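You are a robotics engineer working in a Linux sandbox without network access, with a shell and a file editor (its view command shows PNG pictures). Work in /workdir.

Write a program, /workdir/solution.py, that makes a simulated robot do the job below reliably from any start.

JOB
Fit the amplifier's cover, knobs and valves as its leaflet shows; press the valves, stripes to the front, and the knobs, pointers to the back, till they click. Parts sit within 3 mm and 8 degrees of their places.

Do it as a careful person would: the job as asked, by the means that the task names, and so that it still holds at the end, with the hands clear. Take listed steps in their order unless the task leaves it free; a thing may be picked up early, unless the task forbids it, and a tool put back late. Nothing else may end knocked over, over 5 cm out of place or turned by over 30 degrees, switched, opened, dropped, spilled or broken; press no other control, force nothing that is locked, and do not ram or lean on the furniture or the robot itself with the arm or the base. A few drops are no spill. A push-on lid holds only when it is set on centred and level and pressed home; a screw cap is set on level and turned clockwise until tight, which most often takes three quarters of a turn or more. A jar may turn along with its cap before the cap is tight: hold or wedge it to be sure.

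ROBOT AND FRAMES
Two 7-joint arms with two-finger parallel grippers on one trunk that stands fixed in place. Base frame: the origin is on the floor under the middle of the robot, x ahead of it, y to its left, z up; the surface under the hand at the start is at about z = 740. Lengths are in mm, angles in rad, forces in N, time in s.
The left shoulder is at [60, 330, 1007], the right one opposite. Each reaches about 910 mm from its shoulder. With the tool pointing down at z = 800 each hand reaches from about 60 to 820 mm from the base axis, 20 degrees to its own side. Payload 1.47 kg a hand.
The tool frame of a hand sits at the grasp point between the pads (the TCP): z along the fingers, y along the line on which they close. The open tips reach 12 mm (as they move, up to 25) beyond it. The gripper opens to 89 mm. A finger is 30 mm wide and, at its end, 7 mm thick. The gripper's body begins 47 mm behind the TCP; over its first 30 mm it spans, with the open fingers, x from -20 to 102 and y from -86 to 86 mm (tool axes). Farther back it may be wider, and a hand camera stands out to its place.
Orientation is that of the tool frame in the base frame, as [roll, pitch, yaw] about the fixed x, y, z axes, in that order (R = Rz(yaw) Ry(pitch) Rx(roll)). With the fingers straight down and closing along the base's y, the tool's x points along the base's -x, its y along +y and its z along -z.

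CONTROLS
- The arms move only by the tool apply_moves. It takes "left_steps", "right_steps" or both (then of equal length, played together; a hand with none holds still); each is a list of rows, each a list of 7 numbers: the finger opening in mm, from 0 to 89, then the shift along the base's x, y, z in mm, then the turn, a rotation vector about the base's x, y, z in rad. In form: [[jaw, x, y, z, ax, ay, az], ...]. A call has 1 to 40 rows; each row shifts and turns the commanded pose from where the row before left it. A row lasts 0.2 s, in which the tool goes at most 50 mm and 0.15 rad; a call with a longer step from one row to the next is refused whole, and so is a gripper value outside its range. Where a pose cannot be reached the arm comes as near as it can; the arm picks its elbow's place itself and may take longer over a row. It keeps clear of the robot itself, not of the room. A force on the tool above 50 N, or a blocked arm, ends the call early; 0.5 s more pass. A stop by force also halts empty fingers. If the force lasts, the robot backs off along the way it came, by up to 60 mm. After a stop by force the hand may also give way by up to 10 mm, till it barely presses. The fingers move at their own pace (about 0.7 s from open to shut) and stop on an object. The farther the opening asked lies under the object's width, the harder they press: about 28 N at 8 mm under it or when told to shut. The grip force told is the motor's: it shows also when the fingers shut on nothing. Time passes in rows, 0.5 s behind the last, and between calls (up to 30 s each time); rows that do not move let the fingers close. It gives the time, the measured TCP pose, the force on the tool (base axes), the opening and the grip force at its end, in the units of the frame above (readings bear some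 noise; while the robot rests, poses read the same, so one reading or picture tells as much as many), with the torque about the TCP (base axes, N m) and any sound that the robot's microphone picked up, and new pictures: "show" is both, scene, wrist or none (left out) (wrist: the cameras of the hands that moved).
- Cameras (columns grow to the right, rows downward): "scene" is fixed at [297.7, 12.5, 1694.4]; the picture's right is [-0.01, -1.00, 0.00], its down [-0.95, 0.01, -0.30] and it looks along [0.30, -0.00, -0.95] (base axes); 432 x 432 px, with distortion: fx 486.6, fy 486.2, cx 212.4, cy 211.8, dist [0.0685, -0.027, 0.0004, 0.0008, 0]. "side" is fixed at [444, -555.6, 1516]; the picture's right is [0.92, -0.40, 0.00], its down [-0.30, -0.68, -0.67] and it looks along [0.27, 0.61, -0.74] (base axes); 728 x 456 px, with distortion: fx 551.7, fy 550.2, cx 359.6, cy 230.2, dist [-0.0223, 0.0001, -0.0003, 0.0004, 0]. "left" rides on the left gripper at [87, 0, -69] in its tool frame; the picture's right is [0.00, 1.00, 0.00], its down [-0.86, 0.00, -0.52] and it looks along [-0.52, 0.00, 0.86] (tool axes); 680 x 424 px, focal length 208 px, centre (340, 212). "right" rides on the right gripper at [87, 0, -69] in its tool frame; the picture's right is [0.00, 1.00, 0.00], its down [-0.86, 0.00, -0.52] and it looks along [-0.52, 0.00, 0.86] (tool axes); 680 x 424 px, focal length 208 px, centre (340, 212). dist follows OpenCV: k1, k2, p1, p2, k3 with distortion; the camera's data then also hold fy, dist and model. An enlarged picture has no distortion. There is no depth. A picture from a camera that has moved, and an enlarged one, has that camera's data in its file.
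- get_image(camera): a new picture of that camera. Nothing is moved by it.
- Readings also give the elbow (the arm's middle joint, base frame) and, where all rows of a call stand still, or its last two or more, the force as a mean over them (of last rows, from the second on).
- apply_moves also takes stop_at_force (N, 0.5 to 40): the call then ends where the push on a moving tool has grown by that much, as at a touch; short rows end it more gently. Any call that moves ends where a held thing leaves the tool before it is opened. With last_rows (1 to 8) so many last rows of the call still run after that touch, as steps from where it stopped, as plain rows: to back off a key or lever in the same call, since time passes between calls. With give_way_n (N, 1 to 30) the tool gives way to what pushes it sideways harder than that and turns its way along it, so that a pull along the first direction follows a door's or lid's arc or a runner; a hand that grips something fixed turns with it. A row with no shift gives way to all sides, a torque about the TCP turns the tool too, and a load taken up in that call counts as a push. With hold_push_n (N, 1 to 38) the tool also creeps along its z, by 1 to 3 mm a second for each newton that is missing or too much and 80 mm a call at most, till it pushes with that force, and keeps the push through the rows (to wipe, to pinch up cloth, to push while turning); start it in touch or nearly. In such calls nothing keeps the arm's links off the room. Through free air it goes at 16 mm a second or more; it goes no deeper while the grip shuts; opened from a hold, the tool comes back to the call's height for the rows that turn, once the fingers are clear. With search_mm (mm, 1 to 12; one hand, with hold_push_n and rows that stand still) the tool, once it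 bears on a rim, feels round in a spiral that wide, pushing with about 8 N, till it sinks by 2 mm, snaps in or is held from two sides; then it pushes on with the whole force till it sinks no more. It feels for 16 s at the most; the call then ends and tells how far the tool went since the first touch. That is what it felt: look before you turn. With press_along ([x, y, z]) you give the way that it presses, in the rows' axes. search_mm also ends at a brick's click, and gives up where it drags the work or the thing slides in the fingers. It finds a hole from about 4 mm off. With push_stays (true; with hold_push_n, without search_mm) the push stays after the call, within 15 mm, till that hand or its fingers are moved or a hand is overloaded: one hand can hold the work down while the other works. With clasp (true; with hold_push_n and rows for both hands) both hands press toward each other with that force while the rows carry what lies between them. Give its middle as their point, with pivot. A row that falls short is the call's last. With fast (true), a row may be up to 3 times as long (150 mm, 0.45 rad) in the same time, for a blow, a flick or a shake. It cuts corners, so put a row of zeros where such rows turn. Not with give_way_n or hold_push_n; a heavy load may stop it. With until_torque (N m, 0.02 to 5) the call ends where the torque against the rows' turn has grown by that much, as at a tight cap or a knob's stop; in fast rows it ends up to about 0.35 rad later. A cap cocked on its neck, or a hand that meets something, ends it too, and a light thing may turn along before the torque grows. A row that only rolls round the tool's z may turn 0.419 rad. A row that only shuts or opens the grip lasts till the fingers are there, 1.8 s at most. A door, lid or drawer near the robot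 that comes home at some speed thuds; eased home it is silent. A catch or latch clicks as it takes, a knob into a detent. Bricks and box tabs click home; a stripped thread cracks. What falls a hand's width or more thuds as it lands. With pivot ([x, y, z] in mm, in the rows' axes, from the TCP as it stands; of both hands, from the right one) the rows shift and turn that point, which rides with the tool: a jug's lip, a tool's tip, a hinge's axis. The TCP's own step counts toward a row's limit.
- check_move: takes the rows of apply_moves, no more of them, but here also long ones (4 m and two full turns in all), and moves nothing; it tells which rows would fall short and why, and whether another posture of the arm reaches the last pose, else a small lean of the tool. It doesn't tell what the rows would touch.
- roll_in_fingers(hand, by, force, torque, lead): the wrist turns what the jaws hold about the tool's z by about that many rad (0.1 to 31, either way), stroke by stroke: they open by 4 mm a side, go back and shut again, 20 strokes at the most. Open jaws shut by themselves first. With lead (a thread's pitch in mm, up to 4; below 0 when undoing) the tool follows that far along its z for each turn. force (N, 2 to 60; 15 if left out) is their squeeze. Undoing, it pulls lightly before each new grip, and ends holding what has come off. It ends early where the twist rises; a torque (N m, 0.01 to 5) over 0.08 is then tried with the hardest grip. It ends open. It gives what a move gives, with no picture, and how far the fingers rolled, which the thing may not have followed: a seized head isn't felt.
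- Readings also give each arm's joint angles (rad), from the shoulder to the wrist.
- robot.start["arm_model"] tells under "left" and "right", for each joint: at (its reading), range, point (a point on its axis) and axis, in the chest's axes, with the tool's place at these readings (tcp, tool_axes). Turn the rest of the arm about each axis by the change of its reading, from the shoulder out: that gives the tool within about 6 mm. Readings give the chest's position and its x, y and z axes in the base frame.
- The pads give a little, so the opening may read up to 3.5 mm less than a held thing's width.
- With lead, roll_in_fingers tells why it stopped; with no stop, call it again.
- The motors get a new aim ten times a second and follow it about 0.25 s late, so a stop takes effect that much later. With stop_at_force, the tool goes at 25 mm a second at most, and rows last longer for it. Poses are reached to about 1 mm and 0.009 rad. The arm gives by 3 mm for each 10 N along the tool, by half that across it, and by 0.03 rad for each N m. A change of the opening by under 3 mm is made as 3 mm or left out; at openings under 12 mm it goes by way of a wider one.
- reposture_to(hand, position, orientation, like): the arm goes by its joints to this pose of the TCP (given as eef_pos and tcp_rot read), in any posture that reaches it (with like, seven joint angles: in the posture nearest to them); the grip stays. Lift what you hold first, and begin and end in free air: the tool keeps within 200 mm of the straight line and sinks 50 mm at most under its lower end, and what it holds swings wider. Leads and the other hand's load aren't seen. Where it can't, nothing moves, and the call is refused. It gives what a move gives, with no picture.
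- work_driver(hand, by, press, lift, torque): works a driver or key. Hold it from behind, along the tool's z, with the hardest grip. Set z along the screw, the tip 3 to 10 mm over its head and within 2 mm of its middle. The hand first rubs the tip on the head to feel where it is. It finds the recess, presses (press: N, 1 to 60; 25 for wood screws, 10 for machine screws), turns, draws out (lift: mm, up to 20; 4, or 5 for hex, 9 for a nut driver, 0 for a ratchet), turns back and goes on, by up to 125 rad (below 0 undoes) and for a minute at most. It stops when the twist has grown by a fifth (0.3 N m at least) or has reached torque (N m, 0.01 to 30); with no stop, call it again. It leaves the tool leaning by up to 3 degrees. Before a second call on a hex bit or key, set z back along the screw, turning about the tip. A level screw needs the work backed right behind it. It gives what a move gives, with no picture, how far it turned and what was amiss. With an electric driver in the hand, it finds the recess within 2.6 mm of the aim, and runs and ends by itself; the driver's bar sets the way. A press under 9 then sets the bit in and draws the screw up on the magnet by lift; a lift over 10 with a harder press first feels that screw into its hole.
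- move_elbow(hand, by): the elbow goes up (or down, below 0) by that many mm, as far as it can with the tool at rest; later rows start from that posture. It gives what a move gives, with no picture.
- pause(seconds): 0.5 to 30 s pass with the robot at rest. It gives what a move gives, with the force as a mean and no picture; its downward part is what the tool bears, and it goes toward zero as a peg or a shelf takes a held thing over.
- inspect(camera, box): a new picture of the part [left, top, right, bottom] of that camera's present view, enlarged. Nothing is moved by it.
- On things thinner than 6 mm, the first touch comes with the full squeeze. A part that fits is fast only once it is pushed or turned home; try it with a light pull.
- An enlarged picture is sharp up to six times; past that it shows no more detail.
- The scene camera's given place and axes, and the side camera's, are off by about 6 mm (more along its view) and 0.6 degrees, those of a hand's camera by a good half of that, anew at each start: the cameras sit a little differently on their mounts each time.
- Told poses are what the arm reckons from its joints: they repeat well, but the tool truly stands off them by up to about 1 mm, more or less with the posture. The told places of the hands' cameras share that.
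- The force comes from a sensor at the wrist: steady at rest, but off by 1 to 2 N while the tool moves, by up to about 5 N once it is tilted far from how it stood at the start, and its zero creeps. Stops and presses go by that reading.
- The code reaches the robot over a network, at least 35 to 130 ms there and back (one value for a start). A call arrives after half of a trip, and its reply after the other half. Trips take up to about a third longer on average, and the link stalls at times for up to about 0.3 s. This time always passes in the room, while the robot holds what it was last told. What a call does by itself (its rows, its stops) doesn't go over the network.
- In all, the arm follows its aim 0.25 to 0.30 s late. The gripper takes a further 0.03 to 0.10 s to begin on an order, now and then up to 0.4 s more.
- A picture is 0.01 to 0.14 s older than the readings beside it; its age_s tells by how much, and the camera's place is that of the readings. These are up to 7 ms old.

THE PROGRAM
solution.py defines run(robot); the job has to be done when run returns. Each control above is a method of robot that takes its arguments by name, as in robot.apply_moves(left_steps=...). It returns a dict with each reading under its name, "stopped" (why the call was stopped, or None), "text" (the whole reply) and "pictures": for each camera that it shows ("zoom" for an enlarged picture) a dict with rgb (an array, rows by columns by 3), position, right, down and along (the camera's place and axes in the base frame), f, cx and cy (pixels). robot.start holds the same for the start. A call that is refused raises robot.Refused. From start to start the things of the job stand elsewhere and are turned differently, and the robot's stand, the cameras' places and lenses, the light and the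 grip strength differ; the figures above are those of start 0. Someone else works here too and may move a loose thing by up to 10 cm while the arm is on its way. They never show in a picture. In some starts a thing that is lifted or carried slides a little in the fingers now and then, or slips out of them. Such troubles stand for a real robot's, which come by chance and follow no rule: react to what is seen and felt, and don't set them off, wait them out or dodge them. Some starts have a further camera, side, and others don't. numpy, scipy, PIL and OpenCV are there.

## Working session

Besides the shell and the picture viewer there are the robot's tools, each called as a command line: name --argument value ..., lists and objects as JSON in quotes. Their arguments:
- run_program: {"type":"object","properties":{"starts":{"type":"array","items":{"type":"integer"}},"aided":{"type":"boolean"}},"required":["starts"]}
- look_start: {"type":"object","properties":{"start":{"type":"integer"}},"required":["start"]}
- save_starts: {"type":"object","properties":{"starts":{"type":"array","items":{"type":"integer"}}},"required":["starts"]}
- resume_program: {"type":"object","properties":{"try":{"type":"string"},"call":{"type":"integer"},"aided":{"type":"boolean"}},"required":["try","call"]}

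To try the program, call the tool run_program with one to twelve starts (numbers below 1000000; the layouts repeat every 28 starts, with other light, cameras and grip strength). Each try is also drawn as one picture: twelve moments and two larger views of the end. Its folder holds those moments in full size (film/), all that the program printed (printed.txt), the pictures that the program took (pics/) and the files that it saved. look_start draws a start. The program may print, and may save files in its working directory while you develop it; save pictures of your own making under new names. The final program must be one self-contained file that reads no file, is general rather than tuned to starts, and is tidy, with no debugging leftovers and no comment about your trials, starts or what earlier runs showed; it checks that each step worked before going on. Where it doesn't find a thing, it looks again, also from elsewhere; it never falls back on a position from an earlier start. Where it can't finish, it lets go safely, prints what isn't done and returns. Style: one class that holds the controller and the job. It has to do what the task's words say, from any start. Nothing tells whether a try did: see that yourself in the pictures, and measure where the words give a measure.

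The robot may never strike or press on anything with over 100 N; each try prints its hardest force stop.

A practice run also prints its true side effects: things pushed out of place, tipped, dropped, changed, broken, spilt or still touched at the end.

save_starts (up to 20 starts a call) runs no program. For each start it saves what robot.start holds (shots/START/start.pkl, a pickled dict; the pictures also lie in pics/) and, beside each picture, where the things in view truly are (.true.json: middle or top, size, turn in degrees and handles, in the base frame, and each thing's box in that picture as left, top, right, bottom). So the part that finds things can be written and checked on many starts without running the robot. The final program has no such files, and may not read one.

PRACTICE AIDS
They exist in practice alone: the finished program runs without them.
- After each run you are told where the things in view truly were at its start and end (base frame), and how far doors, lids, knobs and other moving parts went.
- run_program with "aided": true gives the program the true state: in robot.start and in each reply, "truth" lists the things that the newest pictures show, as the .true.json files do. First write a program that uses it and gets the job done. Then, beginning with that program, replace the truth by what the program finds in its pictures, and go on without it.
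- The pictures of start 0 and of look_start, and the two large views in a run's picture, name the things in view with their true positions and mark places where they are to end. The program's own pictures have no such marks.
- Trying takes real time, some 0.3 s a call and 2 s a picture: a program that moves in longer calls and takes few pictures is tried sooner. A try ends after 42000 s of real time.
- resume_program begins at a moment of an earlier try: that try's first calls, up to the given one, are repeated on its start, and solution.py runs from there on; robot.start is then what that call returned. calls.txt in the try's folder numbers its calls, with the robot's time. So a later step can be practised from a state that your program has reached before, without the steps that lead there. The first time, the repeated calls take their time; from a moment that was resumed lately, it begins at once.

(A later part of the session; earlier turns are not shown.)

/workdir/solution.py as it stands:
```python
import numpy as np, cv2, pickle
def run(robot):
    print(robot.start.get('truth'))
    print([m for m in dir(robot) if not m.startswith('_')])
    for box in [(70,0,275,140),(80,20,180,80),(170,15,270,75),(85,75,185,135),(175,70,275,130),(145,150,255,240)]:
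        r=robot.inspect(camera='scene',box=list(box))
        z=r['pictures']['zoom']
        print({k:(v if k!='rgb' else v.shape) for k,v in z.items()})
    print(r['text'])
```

```bash
cd /workdir && ls -R runs/003_start4 | head -50; cat > dev/mont.py <<'E'
import cv2,sys,numpy as np
def mont(files,out,cols=3,scale=1.0):
    ims=[cv2.imread(f) if isinstance(f,str) else f for f in files]
    h=max(i.shape[0] for i in ims); w=max(i.shape[1] for i in ims)
    ims=[cv2.copyMakeBorder(i,0,h-i.shape[0],0,w-i.shape[1],cv2.BORDER_CONSTANT) for i in ims]
    while len(ims)%cols: ims.append(np.zeros_like(ims[0]))
    m=np.vstack([np.hstack(ims[i:i+cols]) for i in range(0,len(ims),cols)])
    if scale!=1: m=cv2.resize(m,None,fx=scale,fy=scale,interpolation=cv2.INTER_AREA if scale<1 else cv2.INTER_CUBIC)
    cv2.imwrite(out,m)
if __name__=='__main__':
    mont(sys.argv[4:],sys.argv[1],int(sys.argv[2]),float(sys.argv[3]))
E
python3 dev/mont.py view/a.png 3 1.2 runs/003_start4/pics/*zoom*.png
```

```text
runs/003_start4:
calls.txt
film
film.png
pics
printed.txt
solution.py

runs/003_start4/film:
00_0s.png
01_0s.png
02_0s.png
03_0s.png
04_0s.png
05_0s.png
06_0s.png
07_0s.png
08_0s.png
09_0s.png
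10_0s.png
11_0s.png

runs/003_start4/pics:
000_left.json
000_left.png
000_right.json
000_right.png
000_scene.json
000_scene.png
000_side.json
000_side.png
001_zoom.json
001_zoom.png
002_zoom.json
002_zoom.png
003_zoom.json
003_zoom.png
004_zoom.json
004_zoom.png
005_zoom.json
005_zoom.png
006_zoom.json
006_zoom.png
```

View /workdir/view/a.png

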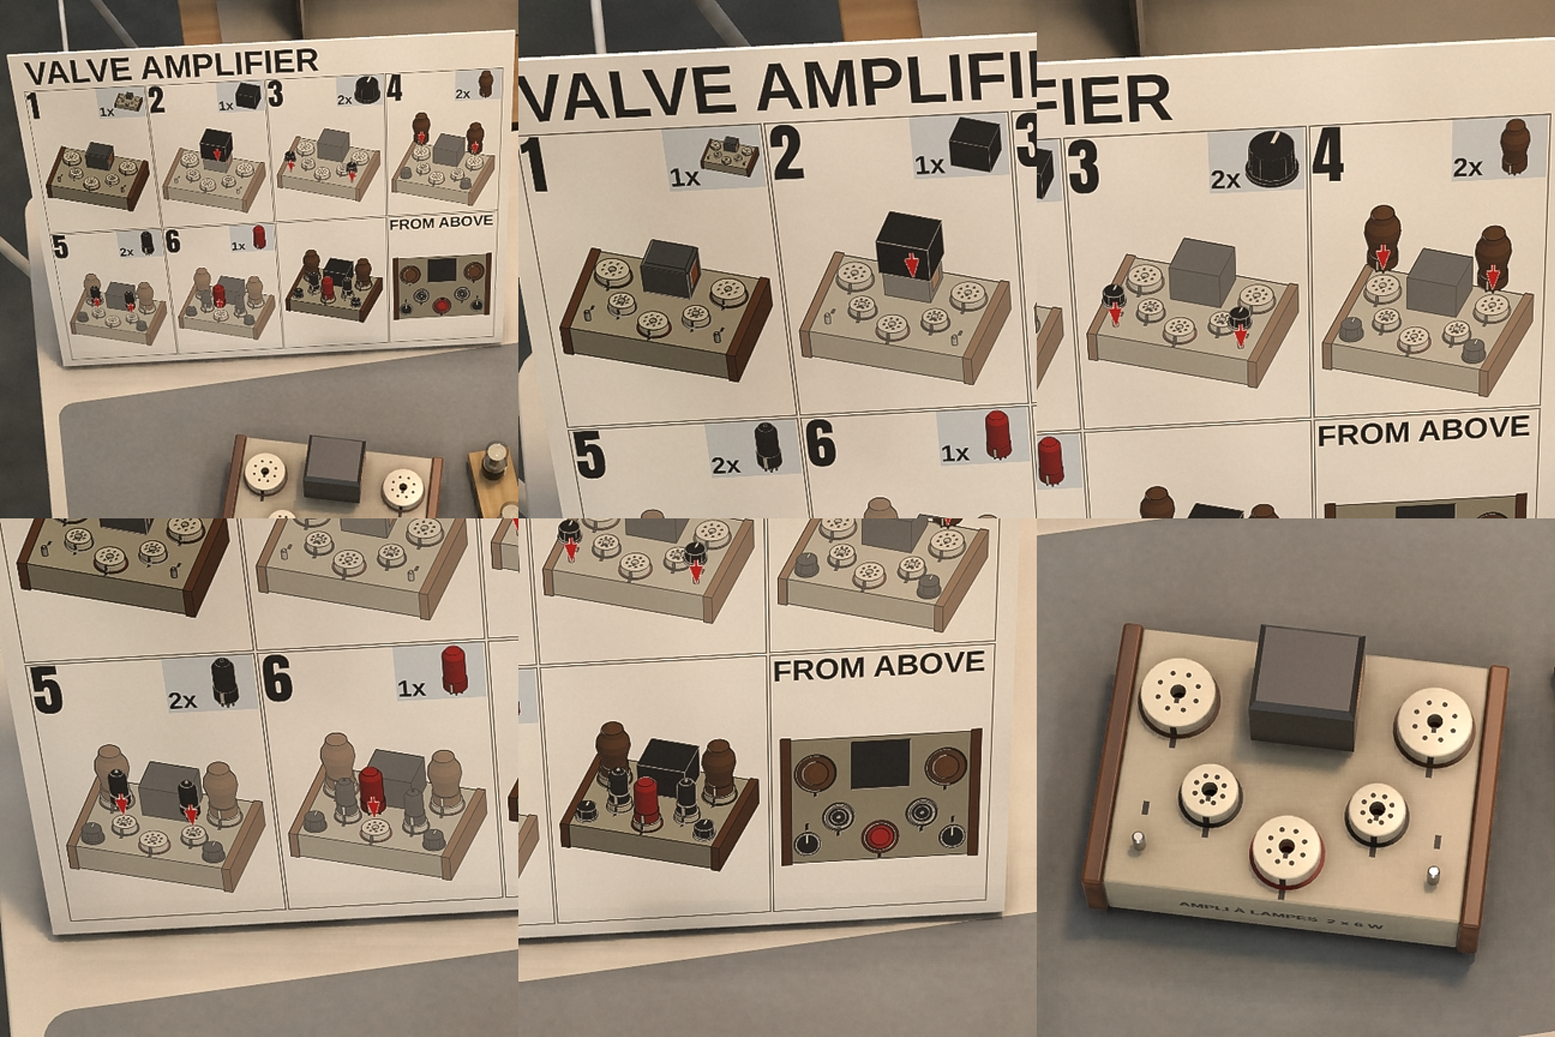

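```bash
cd /workdir && cat > dev/base.py <<'E'
import numpy as np, cv2, pickle
from scipy.spatial.transform import Rotation as Rot
np.set_printoptions(precision=2,suppress=True,linewidth=200)
def down(yaw,pitch=0.0):
    """yaw: heading of the tool's -x (where the camera looks), degrees"""
    return Rot.from_euler('z',np.radians(yaw))*Rot.from_euler('y',np.radians(pitch))*Rot.from_euler('y',np.pi)
class B:
    def __init__(s,robot):
        s.r=robot; s.last=robot.start; s.jaw={h:(89. if robot.start[h+'_grip_width']>85 else robot.start[h+'_grip_width']) for h in('left','right')}; s.n=0
        s.cmd={h:s.pose(h) for h in ('left','right')}
    def pose(s,h):
        return np.array(s.last[h+'_eef_pos'],float),Rot.from_euler('xyz',s.last[h+'_tcp_rot'])
    def rows(s,h,rows,**k):
        s.last=s.r.apply_moves(**{h+'_steps':[[float(x) for x in r] for r in rows]},**k); return s.last
    def go(s,h,p=None,R=None,jaw=None,step=40,hold=1,**k):
        p0,R0=s.pose(h)
        p=p0 if p is None else np.array(p,float); R=R0 if R is None else R
        if jaw is not None: s.jaw[h]=jaw
        rv=(R*R0.inv()).as_rotvec(); d=p-p0
        n=int(max(1,np.ceil(np.linalg.norm(d)/step),np.ceil(np.linalg.norm(rv)/0.14)))
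        rows=[[s.jaw[h],*(d/n),*(rv/n)]]*n+[[s.jaw[h],0,0,0,0,0,0]]*hold
        for i in range(0,len(rows),40):
            s.rows(h,rows[i:i+40],**k)
            if s.last['stopped']: break
        q,Q=s.pose(h)
        print('go',h,p,'err',q-p,np.degrees((Q*R.inv()).as_rotvec()),'F',s.last[h+'_contact_force'],'w',s.last[h+'_grip_width'],s.last[h+'_gripper_force'],s.last['stopped'])
        return s.last
    def pic(s,c):
        return s.r.get_image(camera=c)['pictures'][c]
    def zoom(s,c,P,rad,pic=None):
        pic=pic or s.pic(c)
        v=np.array(P,float)-pic['position']; z=v@pic['along']
        u=pic['cx']+pic['f']*(v@pic['right'])/z; w=pic['cy']+pic['f']*(v@pic['down'])/z
        r=pic['f']*rad/z; H,W=pic['rgb'].shape[:2]; rx=r*W/H
        box=[int(max(0,u-rx)),int(max(0,w-r)),int(min(W,u+rx)),int(min(H,w+r))]
        o=s.r.inspect(camera=c,box=box); print('zoom',c,box,o['text'][:20])
        return o['pictures']['zoom']
    def truth(s,name,r=None):
        return [t for t in (r or s.r.start)['truth'] if t['name']==name]
E
cat dev/base.py > solution.py; cat >> solution.py <<'E'
def run(robot):
    b=B(robot)
    sc=robot.start['pictures']['scene']; sd=robot.start['pictures']['side']
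    b.go('left',[400,330,1050],down(0))
    for P in ([621,174,790],[547,181,782],[472,187,790],[636,-159,777],[469,-111,749],[416,21,763]):
        b.zoom('scene',P,70,sc)
    b.go('right',[640,0,900],down(0))
    print(b.last['text'])
    p=b.pic('right')
    b.zoom('right',[633,0,780],90,p)
    b.zoom('right',[590,0,780],35,p)
    b.zoom('right',[590,-60,780],35,p)
    b.pic('side');b.zoom('side',[620,0,960],150,sd)
    b.go('right',[636,-159,850],down(0))
    p=b.pic('right')
    b.zoom('right',[606,-160,780],35,p)
    b.zoom('right',[666,-158,780],35,p)
    b.zoom('right',[641,-242,750],25,p)
    b.go('right',[500,-111,820],down(0))
    p=b.pic('right')
    b.zoom('right',[469,-111,750],25,p)
    b.go('left',[547,181,880],down(0))
    p=b.pic('left')
    for P in ([621,174,790],[547,181,782],[472,187,790]):
        b.zoom('left',P,45,p)
E
```

```text
(no output)
```

run_program --starts '[4]' --aided true

```text
start 4: the program ran to its end; ended at 11 s after 27 calls; force stops 0; side effects: none; picture: runs/004_start4/film.png
truly, at the start (base frame, mm): valve amplifier middle [633.0, -1.0, 783.0], turned -106.0 degrees; transformer cover middle [416.0, 21.0, 763.0], turned 139.0 degrees; large valve middle [621.0, 174.0, 790.0], turned -55.0 degrees; large valve middle [472.0, 187.0, 790.0], turned -150.0 degrees; rectifier valve middle [547.0, 181.0, 782.0], turned -125.0 degrees; small valve middle [666.0, -158.0, 777.0], turned -38.0 degrees; small valve middle [606.0, -160.0, 777.0], turned -123.0 degrees; control knob middle [641.0, -242.0, 749.0], turned -151.0 degrees; control knob middle [469.0, -111.0, 749.0], turned 0.0 degrees; gauze panel middle [562.0, -350.0, 787.0], turned -90.0 degrees; gauze panel middle [604.0, -350.0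, 787.0], turned -90.0 degrees; short valve holder middle [636.0, -159.0, 748.0], turned -88.0 degrees; gauze panel middle [646.0, -350.0, 787.0], turned -90.0 degrees; long valve holder middle [547.0, 181.0, 748.0], turned -95.0 degrees; panel holder middle [625.0, -350.0, 748.0], turned -90.0 degrees; gauze panel middle [688.0, -350.0, 787.0], turned -90.0 degrees
truly, at the end (base frame, mm): valve amplifier middle [633.0, -1.0, 783.0], turned -106.0 degrees; transformer cover middle [416.0, 21.0, 763.0], turned 139.0 degrees; large valve middle [621.0, 174.0, 790.0], turned -55.0 degrees; large valve middle [472.0, 187.0, 790.0], turned -150.0 degrees; rectifier valve middle [547.0, 181.0, 782.0], turned -125.0 degrees; small valve middle [666.0, -158.0, 777.0], turned -38.0 degrees; small valve middle [606.0, -160.0, 777.0], turned -123.0 degrees; control knob middle [641.0, -242.0, 749.0], turned -151.0 degrees; control knob middle [469.0, -111.0, 749.0], turned 0.0 degrees; long valve holder middle [547.0, 181.0, 748.0], turned -95.0 degrees; short valve holder middle [636.0, -159.0, 748.0], turned -88.0 degrees; gauze panel middle [562.0, -350.0, 787.0], turned -90.0 degrees; gauze panel middle [604.0, -350.0, 787.0], turned -90.0 degrees; panel holder middle [625.0, -350.0, 748.0], turned -90.0 degrees; gauze panel middle [646.0, -350.0, 787.0], turned -90.0 degrees; gauze panel middle [688.0, -350.0, 787.0], turned -90.0 degrees
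go left [ 400.  330. 1050.] err [-0.1  0.4 -0.3] [0.03 0.11 0.09] F [0.0, -0.4, -0.1] w 88.8 0.0 None
zoom scene [98, 177, 161, 240] 6.85 times; it has a
zoom scene [99, 210, 162, 274] 6.76 times; it has a
zoom scene [98, 241, 164, 307] 6.55 times; it has a
zoom scene [245, 154, 306, 215] 7.09 times; it has a
zoom scene [235, 229, 298, 292] 6.86 times; it has a
zoom scene [179, 259, 244, 324] 6.66 times; it has a
go right [640.   0. 900.] err [-0.2 -1.  -1.2] [-0.09  0.11 -0.02] F [-0.1, -0.2, -0.2] w 88.8 0.0 None
t: 4.2
left_eef_pos: [399.8, 329.8, 1049.8]
left_tcp_rot: [3.141, 0.0, -3.14]
left_contact_force: [-0.3, 0.0, 0.2]
left_ft_torque: [0.0, -0.04, -0.01]
left_grip_width: 88.8
left_gripper_force: 0.0
left_joint angles: [0.543, -0.531, -0.422, 2.246, -0.213, 1.391, -2.929]
left_elbow: [-20.1, 404.0, 1284.0]
right_eef_pos: [639.8, -1.0, 898.8]
right_tcp_rot: [-3.14, -0.002, -3.142]
right_contact_force: [-0.1, -0.2, -0.2]
right_ft_torque: [0.01, -0.02, 0.03]
right_grip_width: 88.8
right_gripper_force: 0.0
right_joint angles: [0.958, 0.922, -0.82, 1.094, 0.637, 1.365, -2.909]
right_elbow: [237.9, -142.9, 1156.2]
right joints allow a turn about the tool's z of: [6.109, -0.175]
chest position: [0.0, -0.0, 1007.0]
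chest axes: [[1.0, 0.0001, 0.0], [-0.0001, 1.0, 0.0], [0.0, 0.0, 1.0]]
zoom right [193, 90, 489, 275] 2.29 times; it has a
zoom right [277, 96, 406, 177] 5.23 times; it has a
zoom right [207, 96, 337, 176] 5.23 times; it has a
zoom side [139, 65, 504, 294] 1.97 times; it has a
go right [ 636. -159.  850.] err [-0.3  0.5  1. ] [0.03 0.   0.09] F [-0.1, 0.1, -0.2] w 88.8 0.1 None
zoom right [259, 131, 416, 229] 4.33 times; it has a
zoom right [275, 204, 405, 285] 5.23 times; it has a
zoom right [206, 175, 293, 229] 7.82 times; it has a
go right [ 500. -111.  820.] err [-0.2 -0.4 -0.3] [ 0.03 -0.11 -0.02] F [0.1, 0.2, -0.3] w 88.8 0.1 None
zoom right [283, 143, 397, 213] 5.96 times; it has a
go left [547. 181. 880.] err [0.3 0.5 0.7] [0.03 0.11 0.09] F [-0.3, -0.2, 0.3] w 88.8 0.1 None
zoom left [264, 221, 401, 307] 4.93 times; it has a
zoom left [259, 149, 419, 248] 4.25 times; it has a
zoom left [243, 41, 453, 172] 3.24 times; it has a
```

```bash
cd /workdir && ls runs/004_start4/pics/*.png | xargs -n1 basename | tr '\n' ' '; cat runs/004_start4/calls.txt | cut -c1-150 | head; P=runs/004_start4/pics; python3 dev/mont.py view/a.png 3 1 $(ls $P/*zoom.png | head -6);  python3 dev/mont.py view/b.png 2 1 $(ls $P/*.png | tail -n +11 | head -6); python3 dev/mont.py view/c.png 2 1 $(ls $P/*.png | tail -n +17 )
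```

```text
000_left.png 000_right.png 000_scene.png 000_side.png 002_zoom.png 003_zoom.png 004_zoom.png 005_zoom.png 006_zoom.png 007_zoom.png 009_right.png 010_zoom.png 011_zoom.png 012_zoom.png 013_side.png 014_zoom.png 017_right.png 018_zoom.png 019_zoom.png 020_zoom.png 022_right.png 023_zoom.png 025_left.png 026_zoom.png 027_zoom.png 028_zoom.png 1 1.4 s apply_moves
2 1.5 s inspect
3 1.6 s inspect
4 1.6 s inspect
5 1.7 s inspect
6 1.7 s inspect
7 1.8 s inspect
8 4.2 s apply_moves
9 4.2 s get_image
10 4.2 s inspect
```

View /workdir/view/a.png

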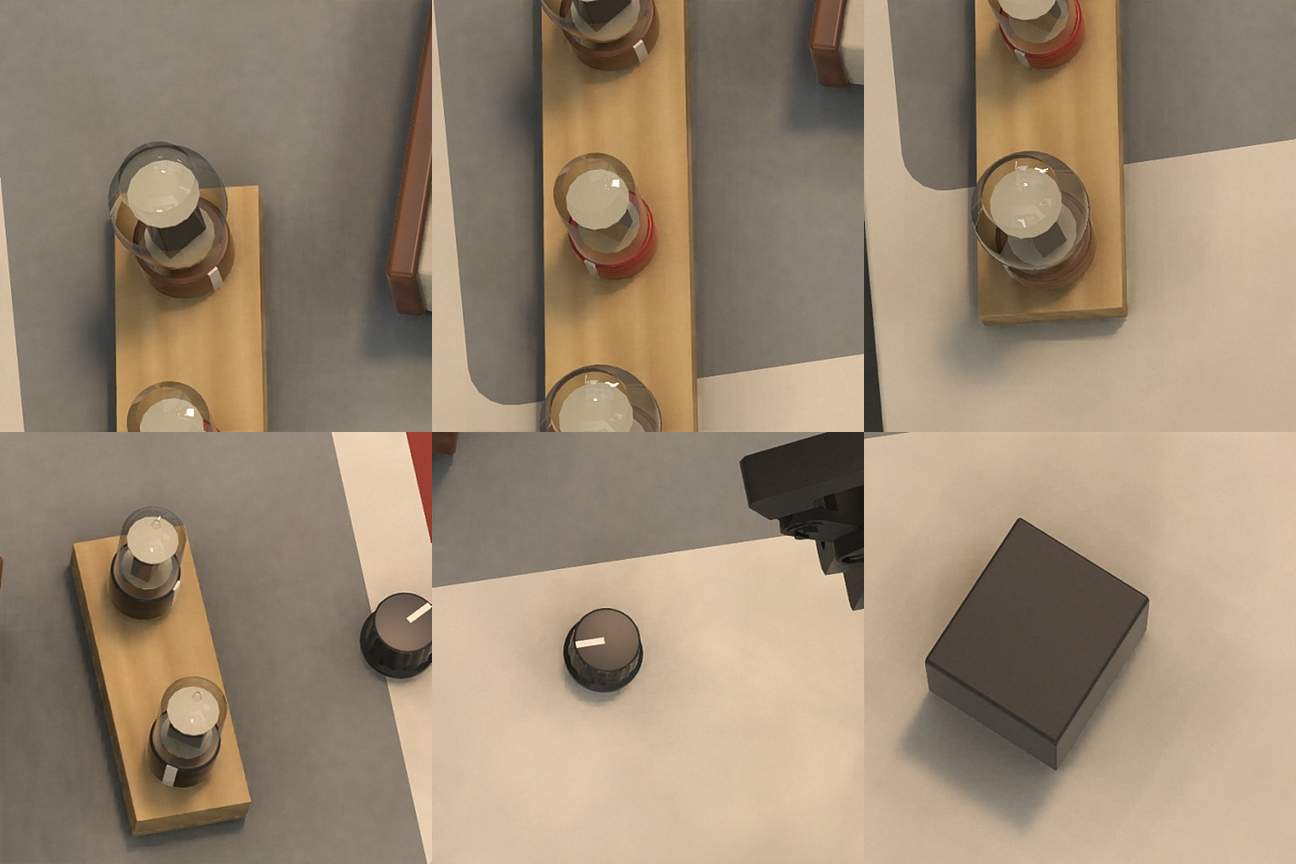

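View /workdir/view/b.png

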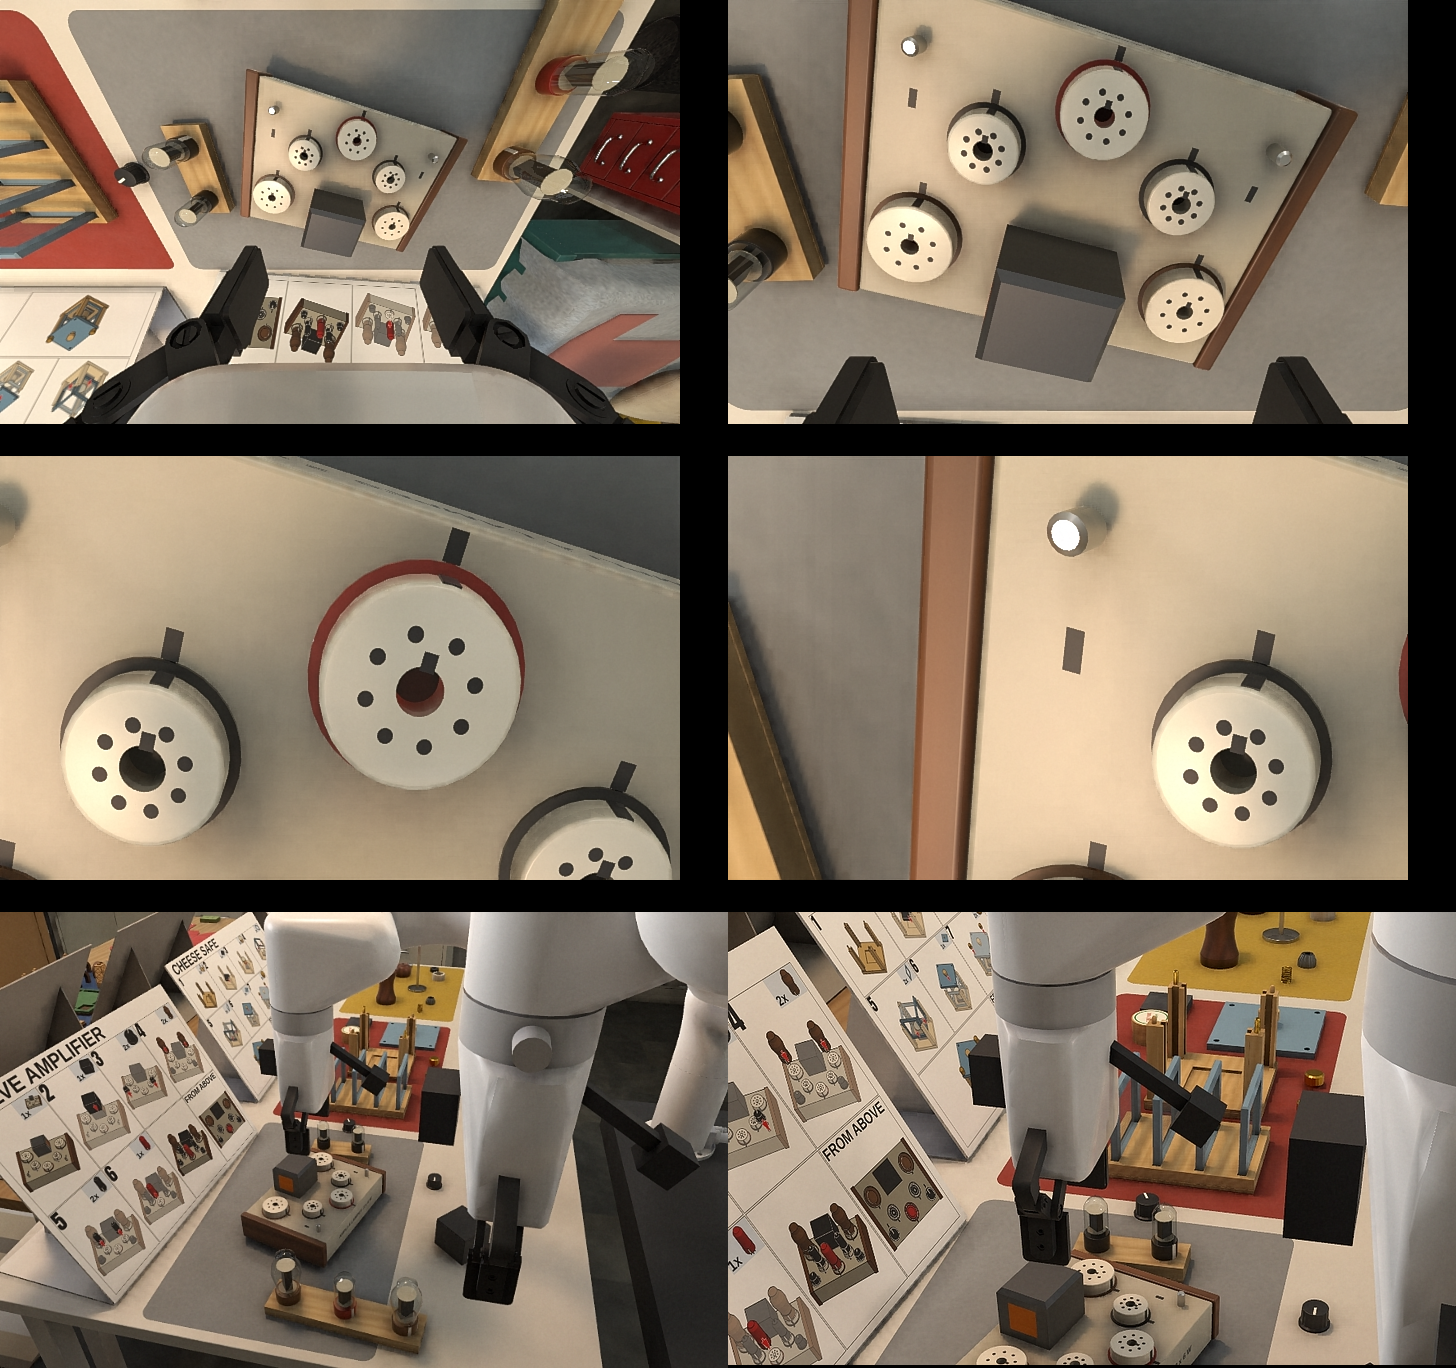

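View /workdir/view/c.png

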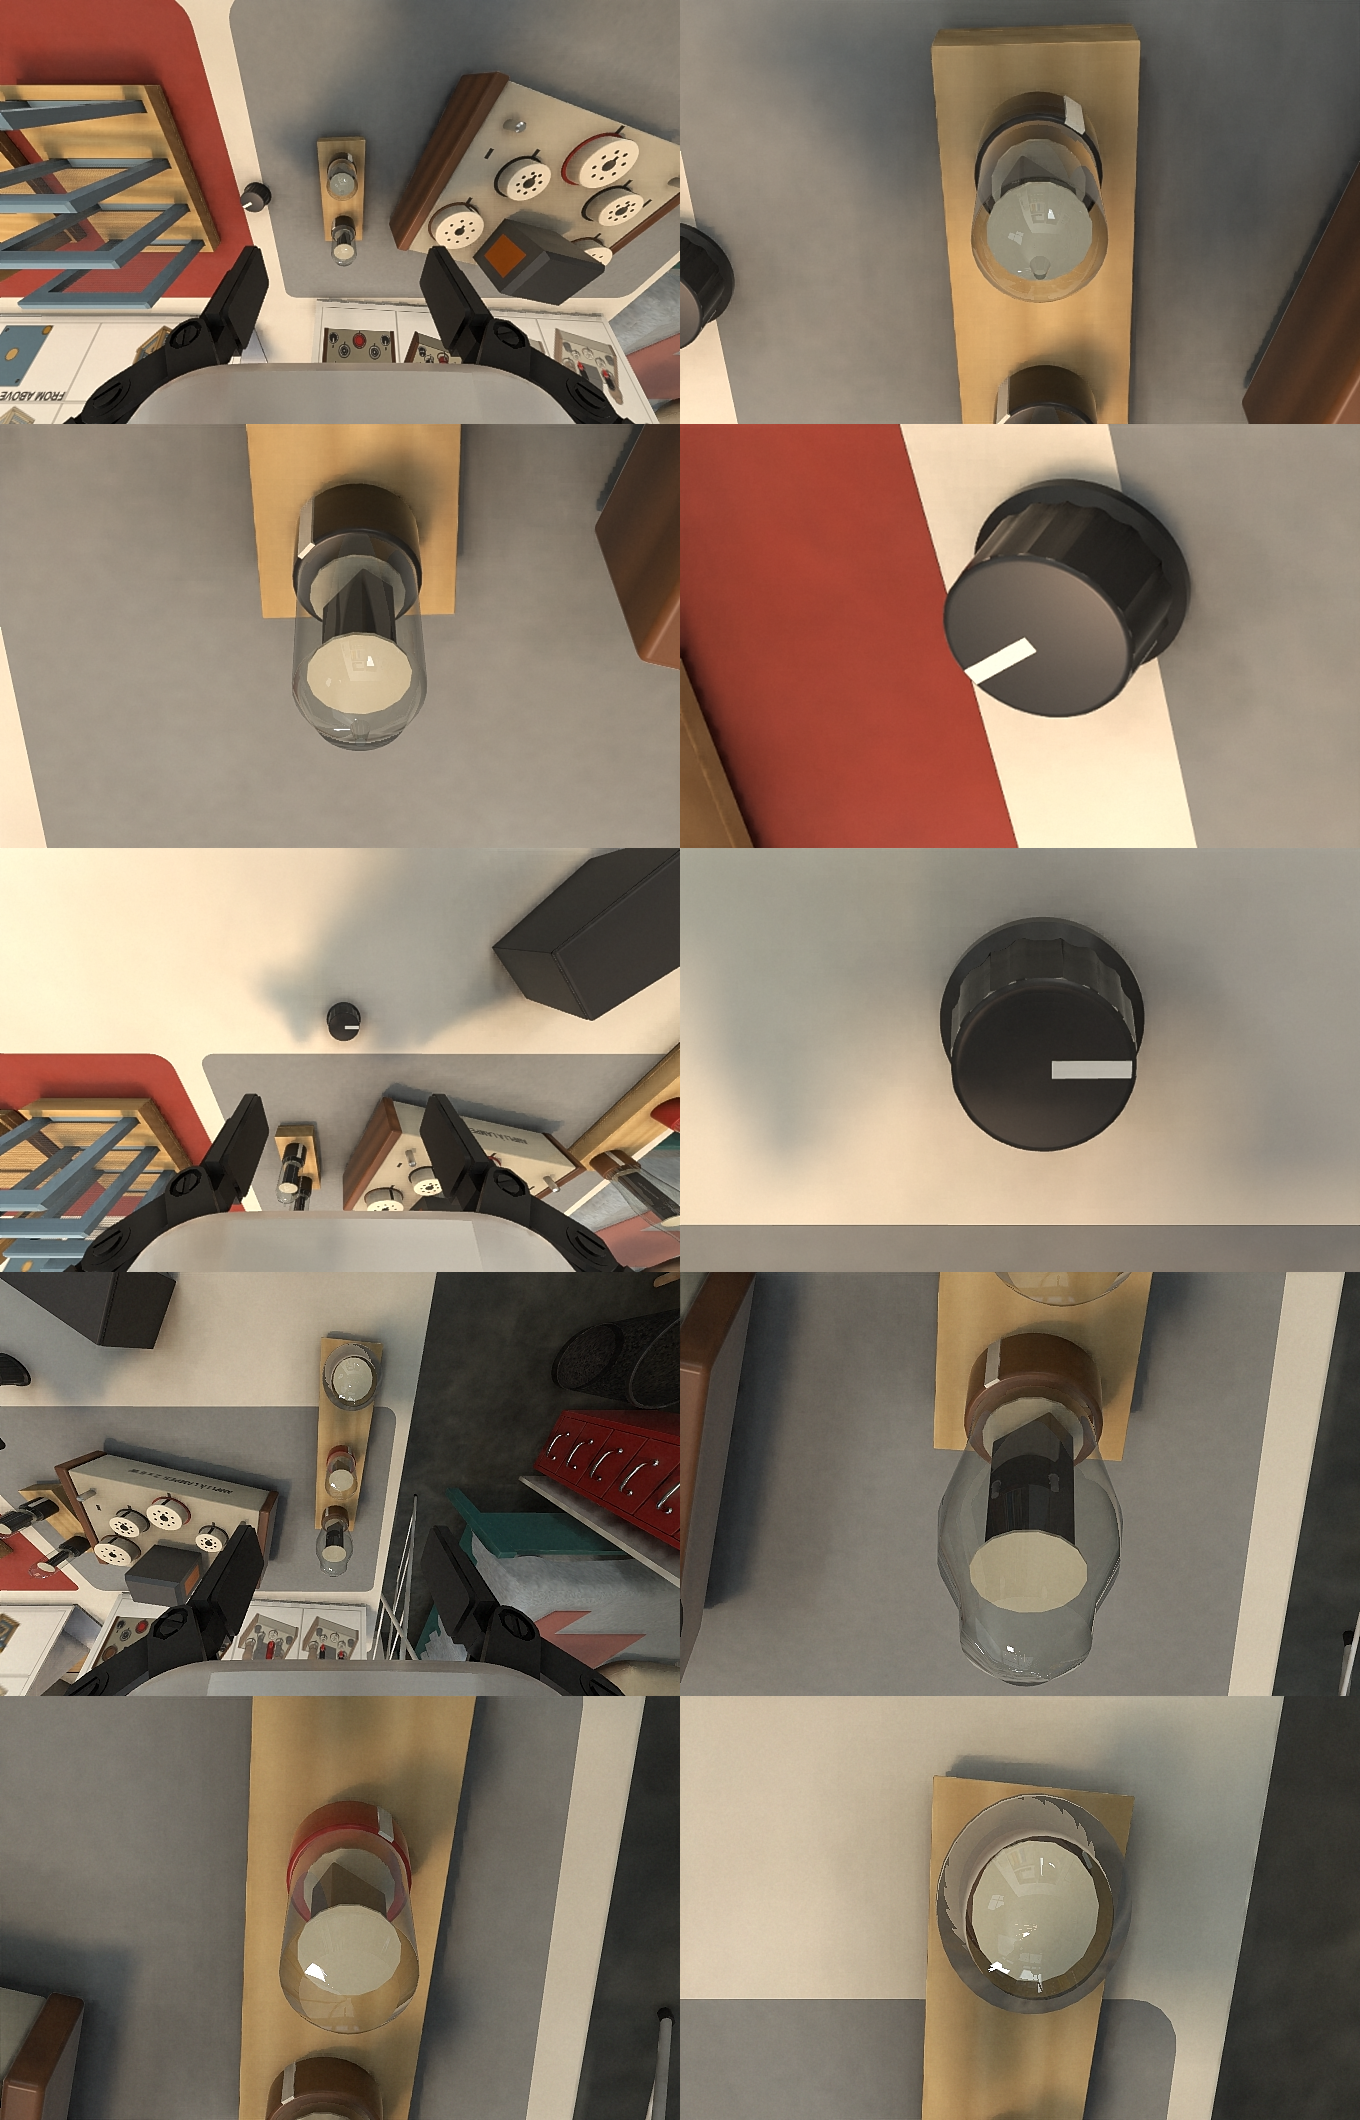

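```bash
cd /workdir && python3 - <<'E'
import json,glob
for s in range(0,28):
    th={}
    for f in glob.glob(f'shots/{s}/pics/*.true.json')+glob.glob(f'shots/{s+28}/pics/*.true.json'):
        for t in json.load(open(f))['things']:
            th[(t['name'],round(t['centre'][0]/8),round(t['centre'][1]/8))]=t
    print(s,' '.join(f"{k[0][0]}({t['centre'][0]:.0f},{t['centre'][1]:.0f},{t['yaw']:.0f})" for k,t in sorted(th.items()) if k[0].endswith('valve')), [t['centre'][:2] for k,t in sorted(th.items()) if k[0]=='gauze panel'][:1])
E
cat dev/base.py > solution.py; cat >> solution.py <<'E'
def run(robot):
    b=B(robot)
    A=np.array([521,52,790.])
    b.go('right',[380,-300,1050],down(0))
    def view(h,yaw,pitch,dist,rad=95,T=A):
        R=down(yaw,pitch)
        ray=np.array([-0.26,0,0.966])
        p=T-R.apply(np.array([87,0,-69])+dist*ray)
        b.go(h,p,R,hold=2); print(b.last[h+'_joint angles'])
        pic=b.pic(h)
        b.zoom(h,T,rad,pic)
    view('left',0,0,200)
    view('left',-90,0,200)
    view('left',-180,0,200)
    view('left',-270,0,200)
    view('left',-270,-25,220)
    view('left',-180,-25,220)
    view('left',-90,-25,220)
    view('left',0,-25,220)
    view('left',0,0,330)
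    b.go('left',[450,200,1000],down(-90))
    b.go('right',[450,-100,1000],down(0))
    b.go('right',[450,-100,1000],down(-130))
    b.go('right',[450,-100,1000],down(-270))
    R=down(-270,-75)
    b.go('right',np.array([450,-130,1030])-R.apply([87,0,-69]),R)
    print(b.last['text'])
    for w in (89,40,0):
        b.go('left',jaw=w,hold=5)
        p=b.pic('right'); b.zoom('right',[450,200,1030],70,p)
        p=b.pic('left'); b.r.inspect(camera='left',box=[200,190,480,365])
    b.go('left',R=down(0))
    p=b.pic('right'); b.zoom('right',[430,200,1060],100,p)
    print(b.last['text'])
E
```

```text
0 l(538,192,-154) l(686,168,-59) r(612,180,-129) s(577,-145,-132) s(637,-152,-47) [[562.0, -350.0]]
1 l(559,91,-149) l(708,82,-54) r(634,86,-124) s(534,-241,-138) s(593,-255,-53) [[562.0, -450.0]]
2 l(393,221,-136) l(542,243,-41) r(467,232,-111) s(418,-80,-129) s(478,-85,-44) [[512.0, -300.0]]
3 l(665,175,-124) l(805,229,-29) r(735,202,-99) s(566,-90,-132) s(626,-98,-47) [[612.0, -300.0]]
4 l(472,187,-150) l(621,174,-55) r(547,181,-125) s(606,-160,-123) s(666,-158,-38) [[562.0, -350.0]]
5 l(537,235,-154) l(537,236,-154) l(685,211,-59) r(611,223,-129) s(433,-96,-124) s(493,-95,-39) [[512.0, -300.0]]
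6 l(488,111,56) l(624,95,121) r(556,103,-124) s(510,-200,-125) s(570,-200,-40) [[512.0, -400.0]]
7 l(488,188,-142) l(637,196,-47) r(563,192,-117) s(560,-150,-125) s(620,-150,-40) [[562.0, -350.0]]
8 l(554,226,-142) l(704,233,-47) r(629,229,-117) s(723,-76,-122) s(783,-72,-37) [[612.0, -300.0]]
9 l(504,197,-179) l(628,112,-84) r(566,154,-154) s(486,-54,-162) s(534,-90,-77) [[512.0, -300.0]]
10 l(617,214,-148) l(767,206,-53) r(692,210,-123) s(647,-100,-121) s(707,-96,-36) [[612.0, -300.0]]
11 l(562,325,-136) l(710,348,-41) r(636,337,-111) s(496,0,-123) s(556,2,-38) [[512.0, -200.0]]
12 l(476,452,-140) l(626,465,-45) r(551,459,-115) s(478,216,-129) s(537,211,-44) [[562.0, -50.0]]
13 l(531,186,-139) l(681,201,-44) r(606,194,-114) s(452,-52,-161) s(501,-87,-76) [[562.0, -350.0]]
14 l(534,221,-148) l(684,212,-53) r(609,217,-123) s(561,-108,-119) s(620,-101,-34) [[512.0, -300.0]]
15 l(467,235,-155) l(615,209,-60) r(541,222,-130) s(503,-82,-131) s(562,-88,-46) [[512.0, -300.0]]
16 l(555,196,-158) l(701,163,-63) r(628,180,-133) s(596,-146,-121) s(656,-142,-36) [[562.0, -350.0]]
17 l(511,73,-134) l(659,102,-39) r(585,87,-109) s(473,-232,-126) s(533,-233,-41) [[562.0, -450.0]]
18 l(504,184,-158) l(651,151,-63) r(577,167,-133) s(595,-121,-124) s(655,-119,-39) [[562.0, -350.0]]
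19 l(603,202,-154) l(751,178,-59) r(677,190,-129) s(727,-74,-95) s(779,-44,-10) [[612.0, -350.0]]
20 l(606,130,-136) l(754,153,-41) r(680,141,-111) s(648,-196,-132) s(707,-204,-47) [[612.0, -400.0]]
21 l(470,167,-153) l(619,147,-58) r(544,157,-128) s(504,-154,-126) s(564,-156,-41) [[562.0, -350.0]]
22 l(553,204,-155) l(701,178,-60) r(627,191,-130) s(559,-150,-123) s(619,-148,-38) [[562.0, -350.0]]
23 l(472,199,-152) l(621,180,-57) r(546,189,-127) s(588,-149,-130) s(647,-155,-45) [[512.0, -350.0]]
24 l(595,141,-135) l(743,166,-40) r(669,153,-110) s(594,-152,-116) s(653,-143,-31) [[562.0, -350.0]]
25 l(470,164,-134) l(617,193,-39) r(544,179,-109) s(565,-139,-115) s(624,-129,-30) [[562.0, -350.0]]
26 l(544,239,-162) l(687,196,-67) r(615,217,-137) s(589,-88,-132) s(649,-95,-47) [[612.0, -300.0]]
27 l(408,187,-150) l(558,174,-55) r(483,181,-125) s(447,46,-94) s(498,77,-9) [[512.0, -250.0]]
```

run_program --starts '[2]' --aided true

```text
start 2: the program ran to its end; ended at 51 s after 51 calls; force stops 0; side effects: none; picture: runs/005_start2/film.png
truly, at the start (base frame, mm): valve amplifier middle [521.0, 52.0, 783.0], turned -89.0 degrees; transformer cover middle [713.0, -53.0, 763.0], turned -67.0 degrees; large valve middle [542.0, 243.0, 790.0], turned -41.0 degrees; large valve middle [393.0, 221.0, 790.0], turned -136.0 degrees; rectifier valve middle [467.0, 232.0, 782.0], turned -111.0 degrees; small valve middle [478.0, -85.0, 777.0], turned -44.0 degrees; small valve middle [418.0, -80.0, 777.0], turned -129.0 degrees; control knob middle [560.0, -138.0, 749.0], turned -106.0 degrees; control knob middle [607.0, -150.0, 749.0], turned 11.0 degrees; long valve holder middle [467.0, 232.0, 748.0], turned -81.0 degrees; short valve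 holder middle [448.0, -83.0, 748.0], turned -94.0 degrees; gauze panel middle [512.0, -300.0, 787.0], turned -90.0 degrees; gauze panel middle [554.0, -300.0, 787.0], turned -90.0 degrees; gauze panel middle [596.0, -300.0, 787.0], turned -90.0 degrees; panel holder middle [575.0, -300.0, 748.0], turned -90.0 degrees; gauze panel middle [638.0, -300.0, 787.0], turned -90.0 degrees
truly, at the end (base frame, mm): valve amplifier middle [521.0, 52.0, 783.0], turned -89.0 degrees; transformer cover middle [713.0, -53.0, 763.0], turned -67.0 degrees; large valve middle [542.0, 243.0, 790.0], turned -41.0 degrees; large valve middle [393.0, 221.0, 790.0], turned -136.0 degrees; rectifier valve middle [467.0, 232.0, 782.0], turned -111.0 degrees; small valve middle [478.0, -85.0, 777.0], turned -44.0 degrees; small valve middle [418.0, -80.0, 777.0], turned -129.0 degrees; control knob middle [560.0, -138.0, 749.0], turned -106.0 degrees; control knob middle [607.0, -150.0, 749.0], turned 11.0 degrees; long valve holder middle [467.0, 232.0, 748.0], turned -81.0 degrees; short valve holder middle [448.0, -83.0, 748.0], turned -94.0 degrees; gauze panel middle [512.0, -300.0, 787.0], turned -90.0 degrees; gauze panel middle [554.0, -300.0, 787.0], turned -90.0 degrees; gauze panel middle [596.0, -300.0, 787.0], turned -90.0 degrees; gauze panel middle [638.0, -300.0, 787.0], turned -90.0 degrees
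 [-0.1, 0.0, 0.2] w 88.8 0.1 None
go right [ 450. -100. 1000.] err [ 0.3 -0.6  0.2] [-0.11  0.05 -0.27] F [0.3, -0.1, 0.2] w 88.8 0.0 None
go right [ 450. -100. 1000.] err [ 0.4 -0.9  0.3] [ 0.11 -0.09  0.27] F [-0.1, 0.0, -0.2] w 88.8 0.2 None
go right [ 450.    -40.83 1096.18] err [0.2  1.13 0.02] [-0.23  0.22 -0.01] F [-0.2, -0.2, 0.3] w 88.8 0.0 None
t: 41.6
left_eef_pos: [461.6, 176.5, 1006.3]
left_tcp_rot: [-3.138, -0.004, 1.826]
left_contact_force: [0.1, -0.2, 0.4]
left_ft_torque: [0.02, 0.01, 0.0]
left_grip_width: 88.8
left_gripper_force: 0.0
left_joint angles: [2.709, -1.843, -0.63, 1.939, -1.513, 2.539, -3.06]
left_elbow: [338.9, 425.1, 969.1]
right_eef_pos: [450.2, -39.7, 1096.2]
right_tcp_rot: [3.127, 1.305, -1.585]
right_contact_force: [-0.2, -0.2, 0.3]
right_ft_torque: [-0.01, -0.01, -0.04]
right_grip_width: 88.8
right_gripper_force: 0.0
right_joint angles: [0.693, -0.218, -0.459, 2.306, 1.37, 1.183, 1.096]
right_elbow: [61.1, -358.9, 1303.1]
right joints allow a turn about the tool's z of: [1.92, -4.189]
chest position: [-0.0, 0.1, 1006.9]
chest axes: [[1.0, 0.0, 0.0], [0.0, 1.0, 0.0], [0.0, 0.0, 1.0]]
go left [ 461.6  176.5 1006.3] err [0. 0. 0.] [0. 0. 0.] F [-0.2, -0.2, 0.0] w 88.8 0.0 None
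zoom right [266, 107, 413, 198] 4.63 times; it has a
go left [ 461.6  176.5 1006.3] err [0. 0. 0.] [0. 0. 0.] F [0.1, -0.1, 0.1] w 40.3 0.1 None
zoom right [266, 107, 413, 198] 4.63 times; it has a
go left [ 461.6  176.5 1006.3] err [0. 0. 0.] [0. 0. 0.] F [0.1, -0.2, 0.0] w 0.0 20.7 None
zoom right [266, 107, 413, 198] 4.63 times; it has a
go left [ 461.6  176.5 1006.3] err [ 0.3 -0.5 -0.1] [ 0.09 -0.11  0.03] F [0.0, 0.0, 0.3] w 0.0 21.0 None
zoom right [250, 109, 455, 236] 3.32 times; it has a
t: 51.2
left_eef_pos: [461.9, 176.0, 1006.2]
left_tcp_rot: [3.14, 0.002, -3.141]
left_contact_force: [0.0, 0.0, 0.3]
left_ft_torque: [-0.01, 0.0, 0.0]
left_grip_width: 0.0
left_gripper_force: 21.0
left_joint angles: [2.51, -1.67, -0.824, 1.951, -1.36, 2.3, -1.78]
left_elbow: [321.1, 472.8, 1013.0]
right_eef_pos: [450.3, -39.9, 1096.2]
right_tcp_rot: [3.126, 1.305, -1.585]
right_contact_force: [-0.5, -0.3, 0.3]
right_ft_torque: [0.0, -0.01, -0.07]
right_grip_width: 88.8
right_gripper_force: 0.0
right_joint angles: [0.691, -0.218, -0.459, 2.306, 1.37, 1.183, 1.096]
right_elbow: [61.1, -358.9, 1303.1]
left joints allow a turn about the tool's z of: [1.222, -5.585]
chest position: [-0.0, 0.1, 1006.9]
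chest axes: [[1.0, 0.0, 0.0], [0.0, 1.0, 0.0], [0.0, 0.0, 1.0]]
```

```bash
cd /workdir && head -30 runs/005_start2/printed.txt | grep -v zoom | cut -c1-110; P=runs/005_start2/pics; ls $P/*zoom.png | xargs -n1 basename | tr '\n' ' '; python3 dev/mont.py view/a.png 3 0.7 $(ls $P/*zoom.png | head -9);  python3 dev/mont.py view/b.png 2 0.8 $(ls $P/*zoom.png | tail -n +10 | sed -n '1p;3p;4p;7p')
```

```text
go right [ 380. -300. 1050.] err [-0.1 -0.2 -0.4] [0.09 0.   0.03] F [0.0, -0.1, 0.2] w 88.8 0.0 None
go left [556.   52.  914.2] err [ 0.3 -0.5  0.2] [-0.02 -0.11  0.09] F [0.1, -0.1, 0.1] w 88.8 0.0 None
[2.738, -0.749, -1.922, 1.662, -0.737, 1.265, -2.171]
go left [521.   17.  914.2] err [ 6.5  7.8 -0.2] [-0.14 -0.23 19.38] F [0.4, 0.2, -0.3] w 88.8 0.0 None
[2.836, -1.662, -1.091, 1.655, -1.632, 2.053, -3.061]
go left [486.   52.  914.2] err [ 41.6 -27.1   0. ] [ -0.18  -0.25 109.49] F [0.3, -0.2, 0.0] w 88.8 0.1 None
[2.838, -1.658, -1.093, 1.653, -1.632, 2.054, -3.06]
go left [521.   87.  914.2] err [-0.5  1.  -0.2] [-0.11 -0.21 -0.01] F [0.1, -0.1, 0.3] w 88.8 0.0 None
[2.628, -1.651, -1.115, 1.813, -1.543, 2.03, -0.283]
go left [521.    18.35 932.67] err [ 1.    7.25 -2.37] [-2.31  0.09 -0.2 ] F [-0.1, -0.2, 0.4] w 88.8 0.0 None
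[3.06, -1.199, -1.522, 1.34, -1.34, 2.077, -0.321]
go left [554.65  52.   932.67] err [-32.05 -25.3   -1.97] [ -1.84  -1.78 -87.67] F [0.1, 0.0, 0.2] w 88.8 0.0 
[3.063, -1.148, -1.587, 1.325, -1.271, 2.039, -0.3]
go left [521.    85.65 932.67] err [  1.6  -57.35  -1.67] [  -0.02   -3.65 -176.44] F [-0.2, 0.1, 0.1] w 88.8 
[3.061, -1.173, -1.557, 1.319, -1.292, 2.061, -0.276]
go left [487.35  52.   932.67] err [ 0.45 -0.2   0.43] [-0.03  0.08  0.08] F [0.3, -0.4, 0.1] w 88.8 0.1 None
[2.463, -1.311, -1.269, 2.19, -1.62, 1.648, -1.607]
go left [ 522.2    52.   1039.78] err [-0.1   0.3  -0.08] [ 0.09 -0.   -0.03] F [0.1, -0.1, 0.0] w 88.8 0.1 No
[2.745, -1.197, -1.192, 1.477, -1.206, 1.958, -1.916]
go left [ 450.  200. 1000.] err [ 11.5 -23.6   6.2] [-0.03  0.2  14.39] F [-0.4, -0.2, 0.1] w 88.8 0.1 None
go right [ 450. -100. 1000.] err [ 0.1  0.1 -0.1] [0.02 0.   0.03] F [-0.1, 0.0, 0.2] w 88.8 0.1 None
004_zoom.png 008_zoom.png 011_zoom.png 015_zoom.png 018_zoom.png 021_zoom.png 024_zoom.png 028_zoom.png 031_zoom.png 042_zoom.png 044_zoom.png 047_zoom.png 049_zoom.png 052_zoom.png 054_zoom.png 058_zoom.png 
```

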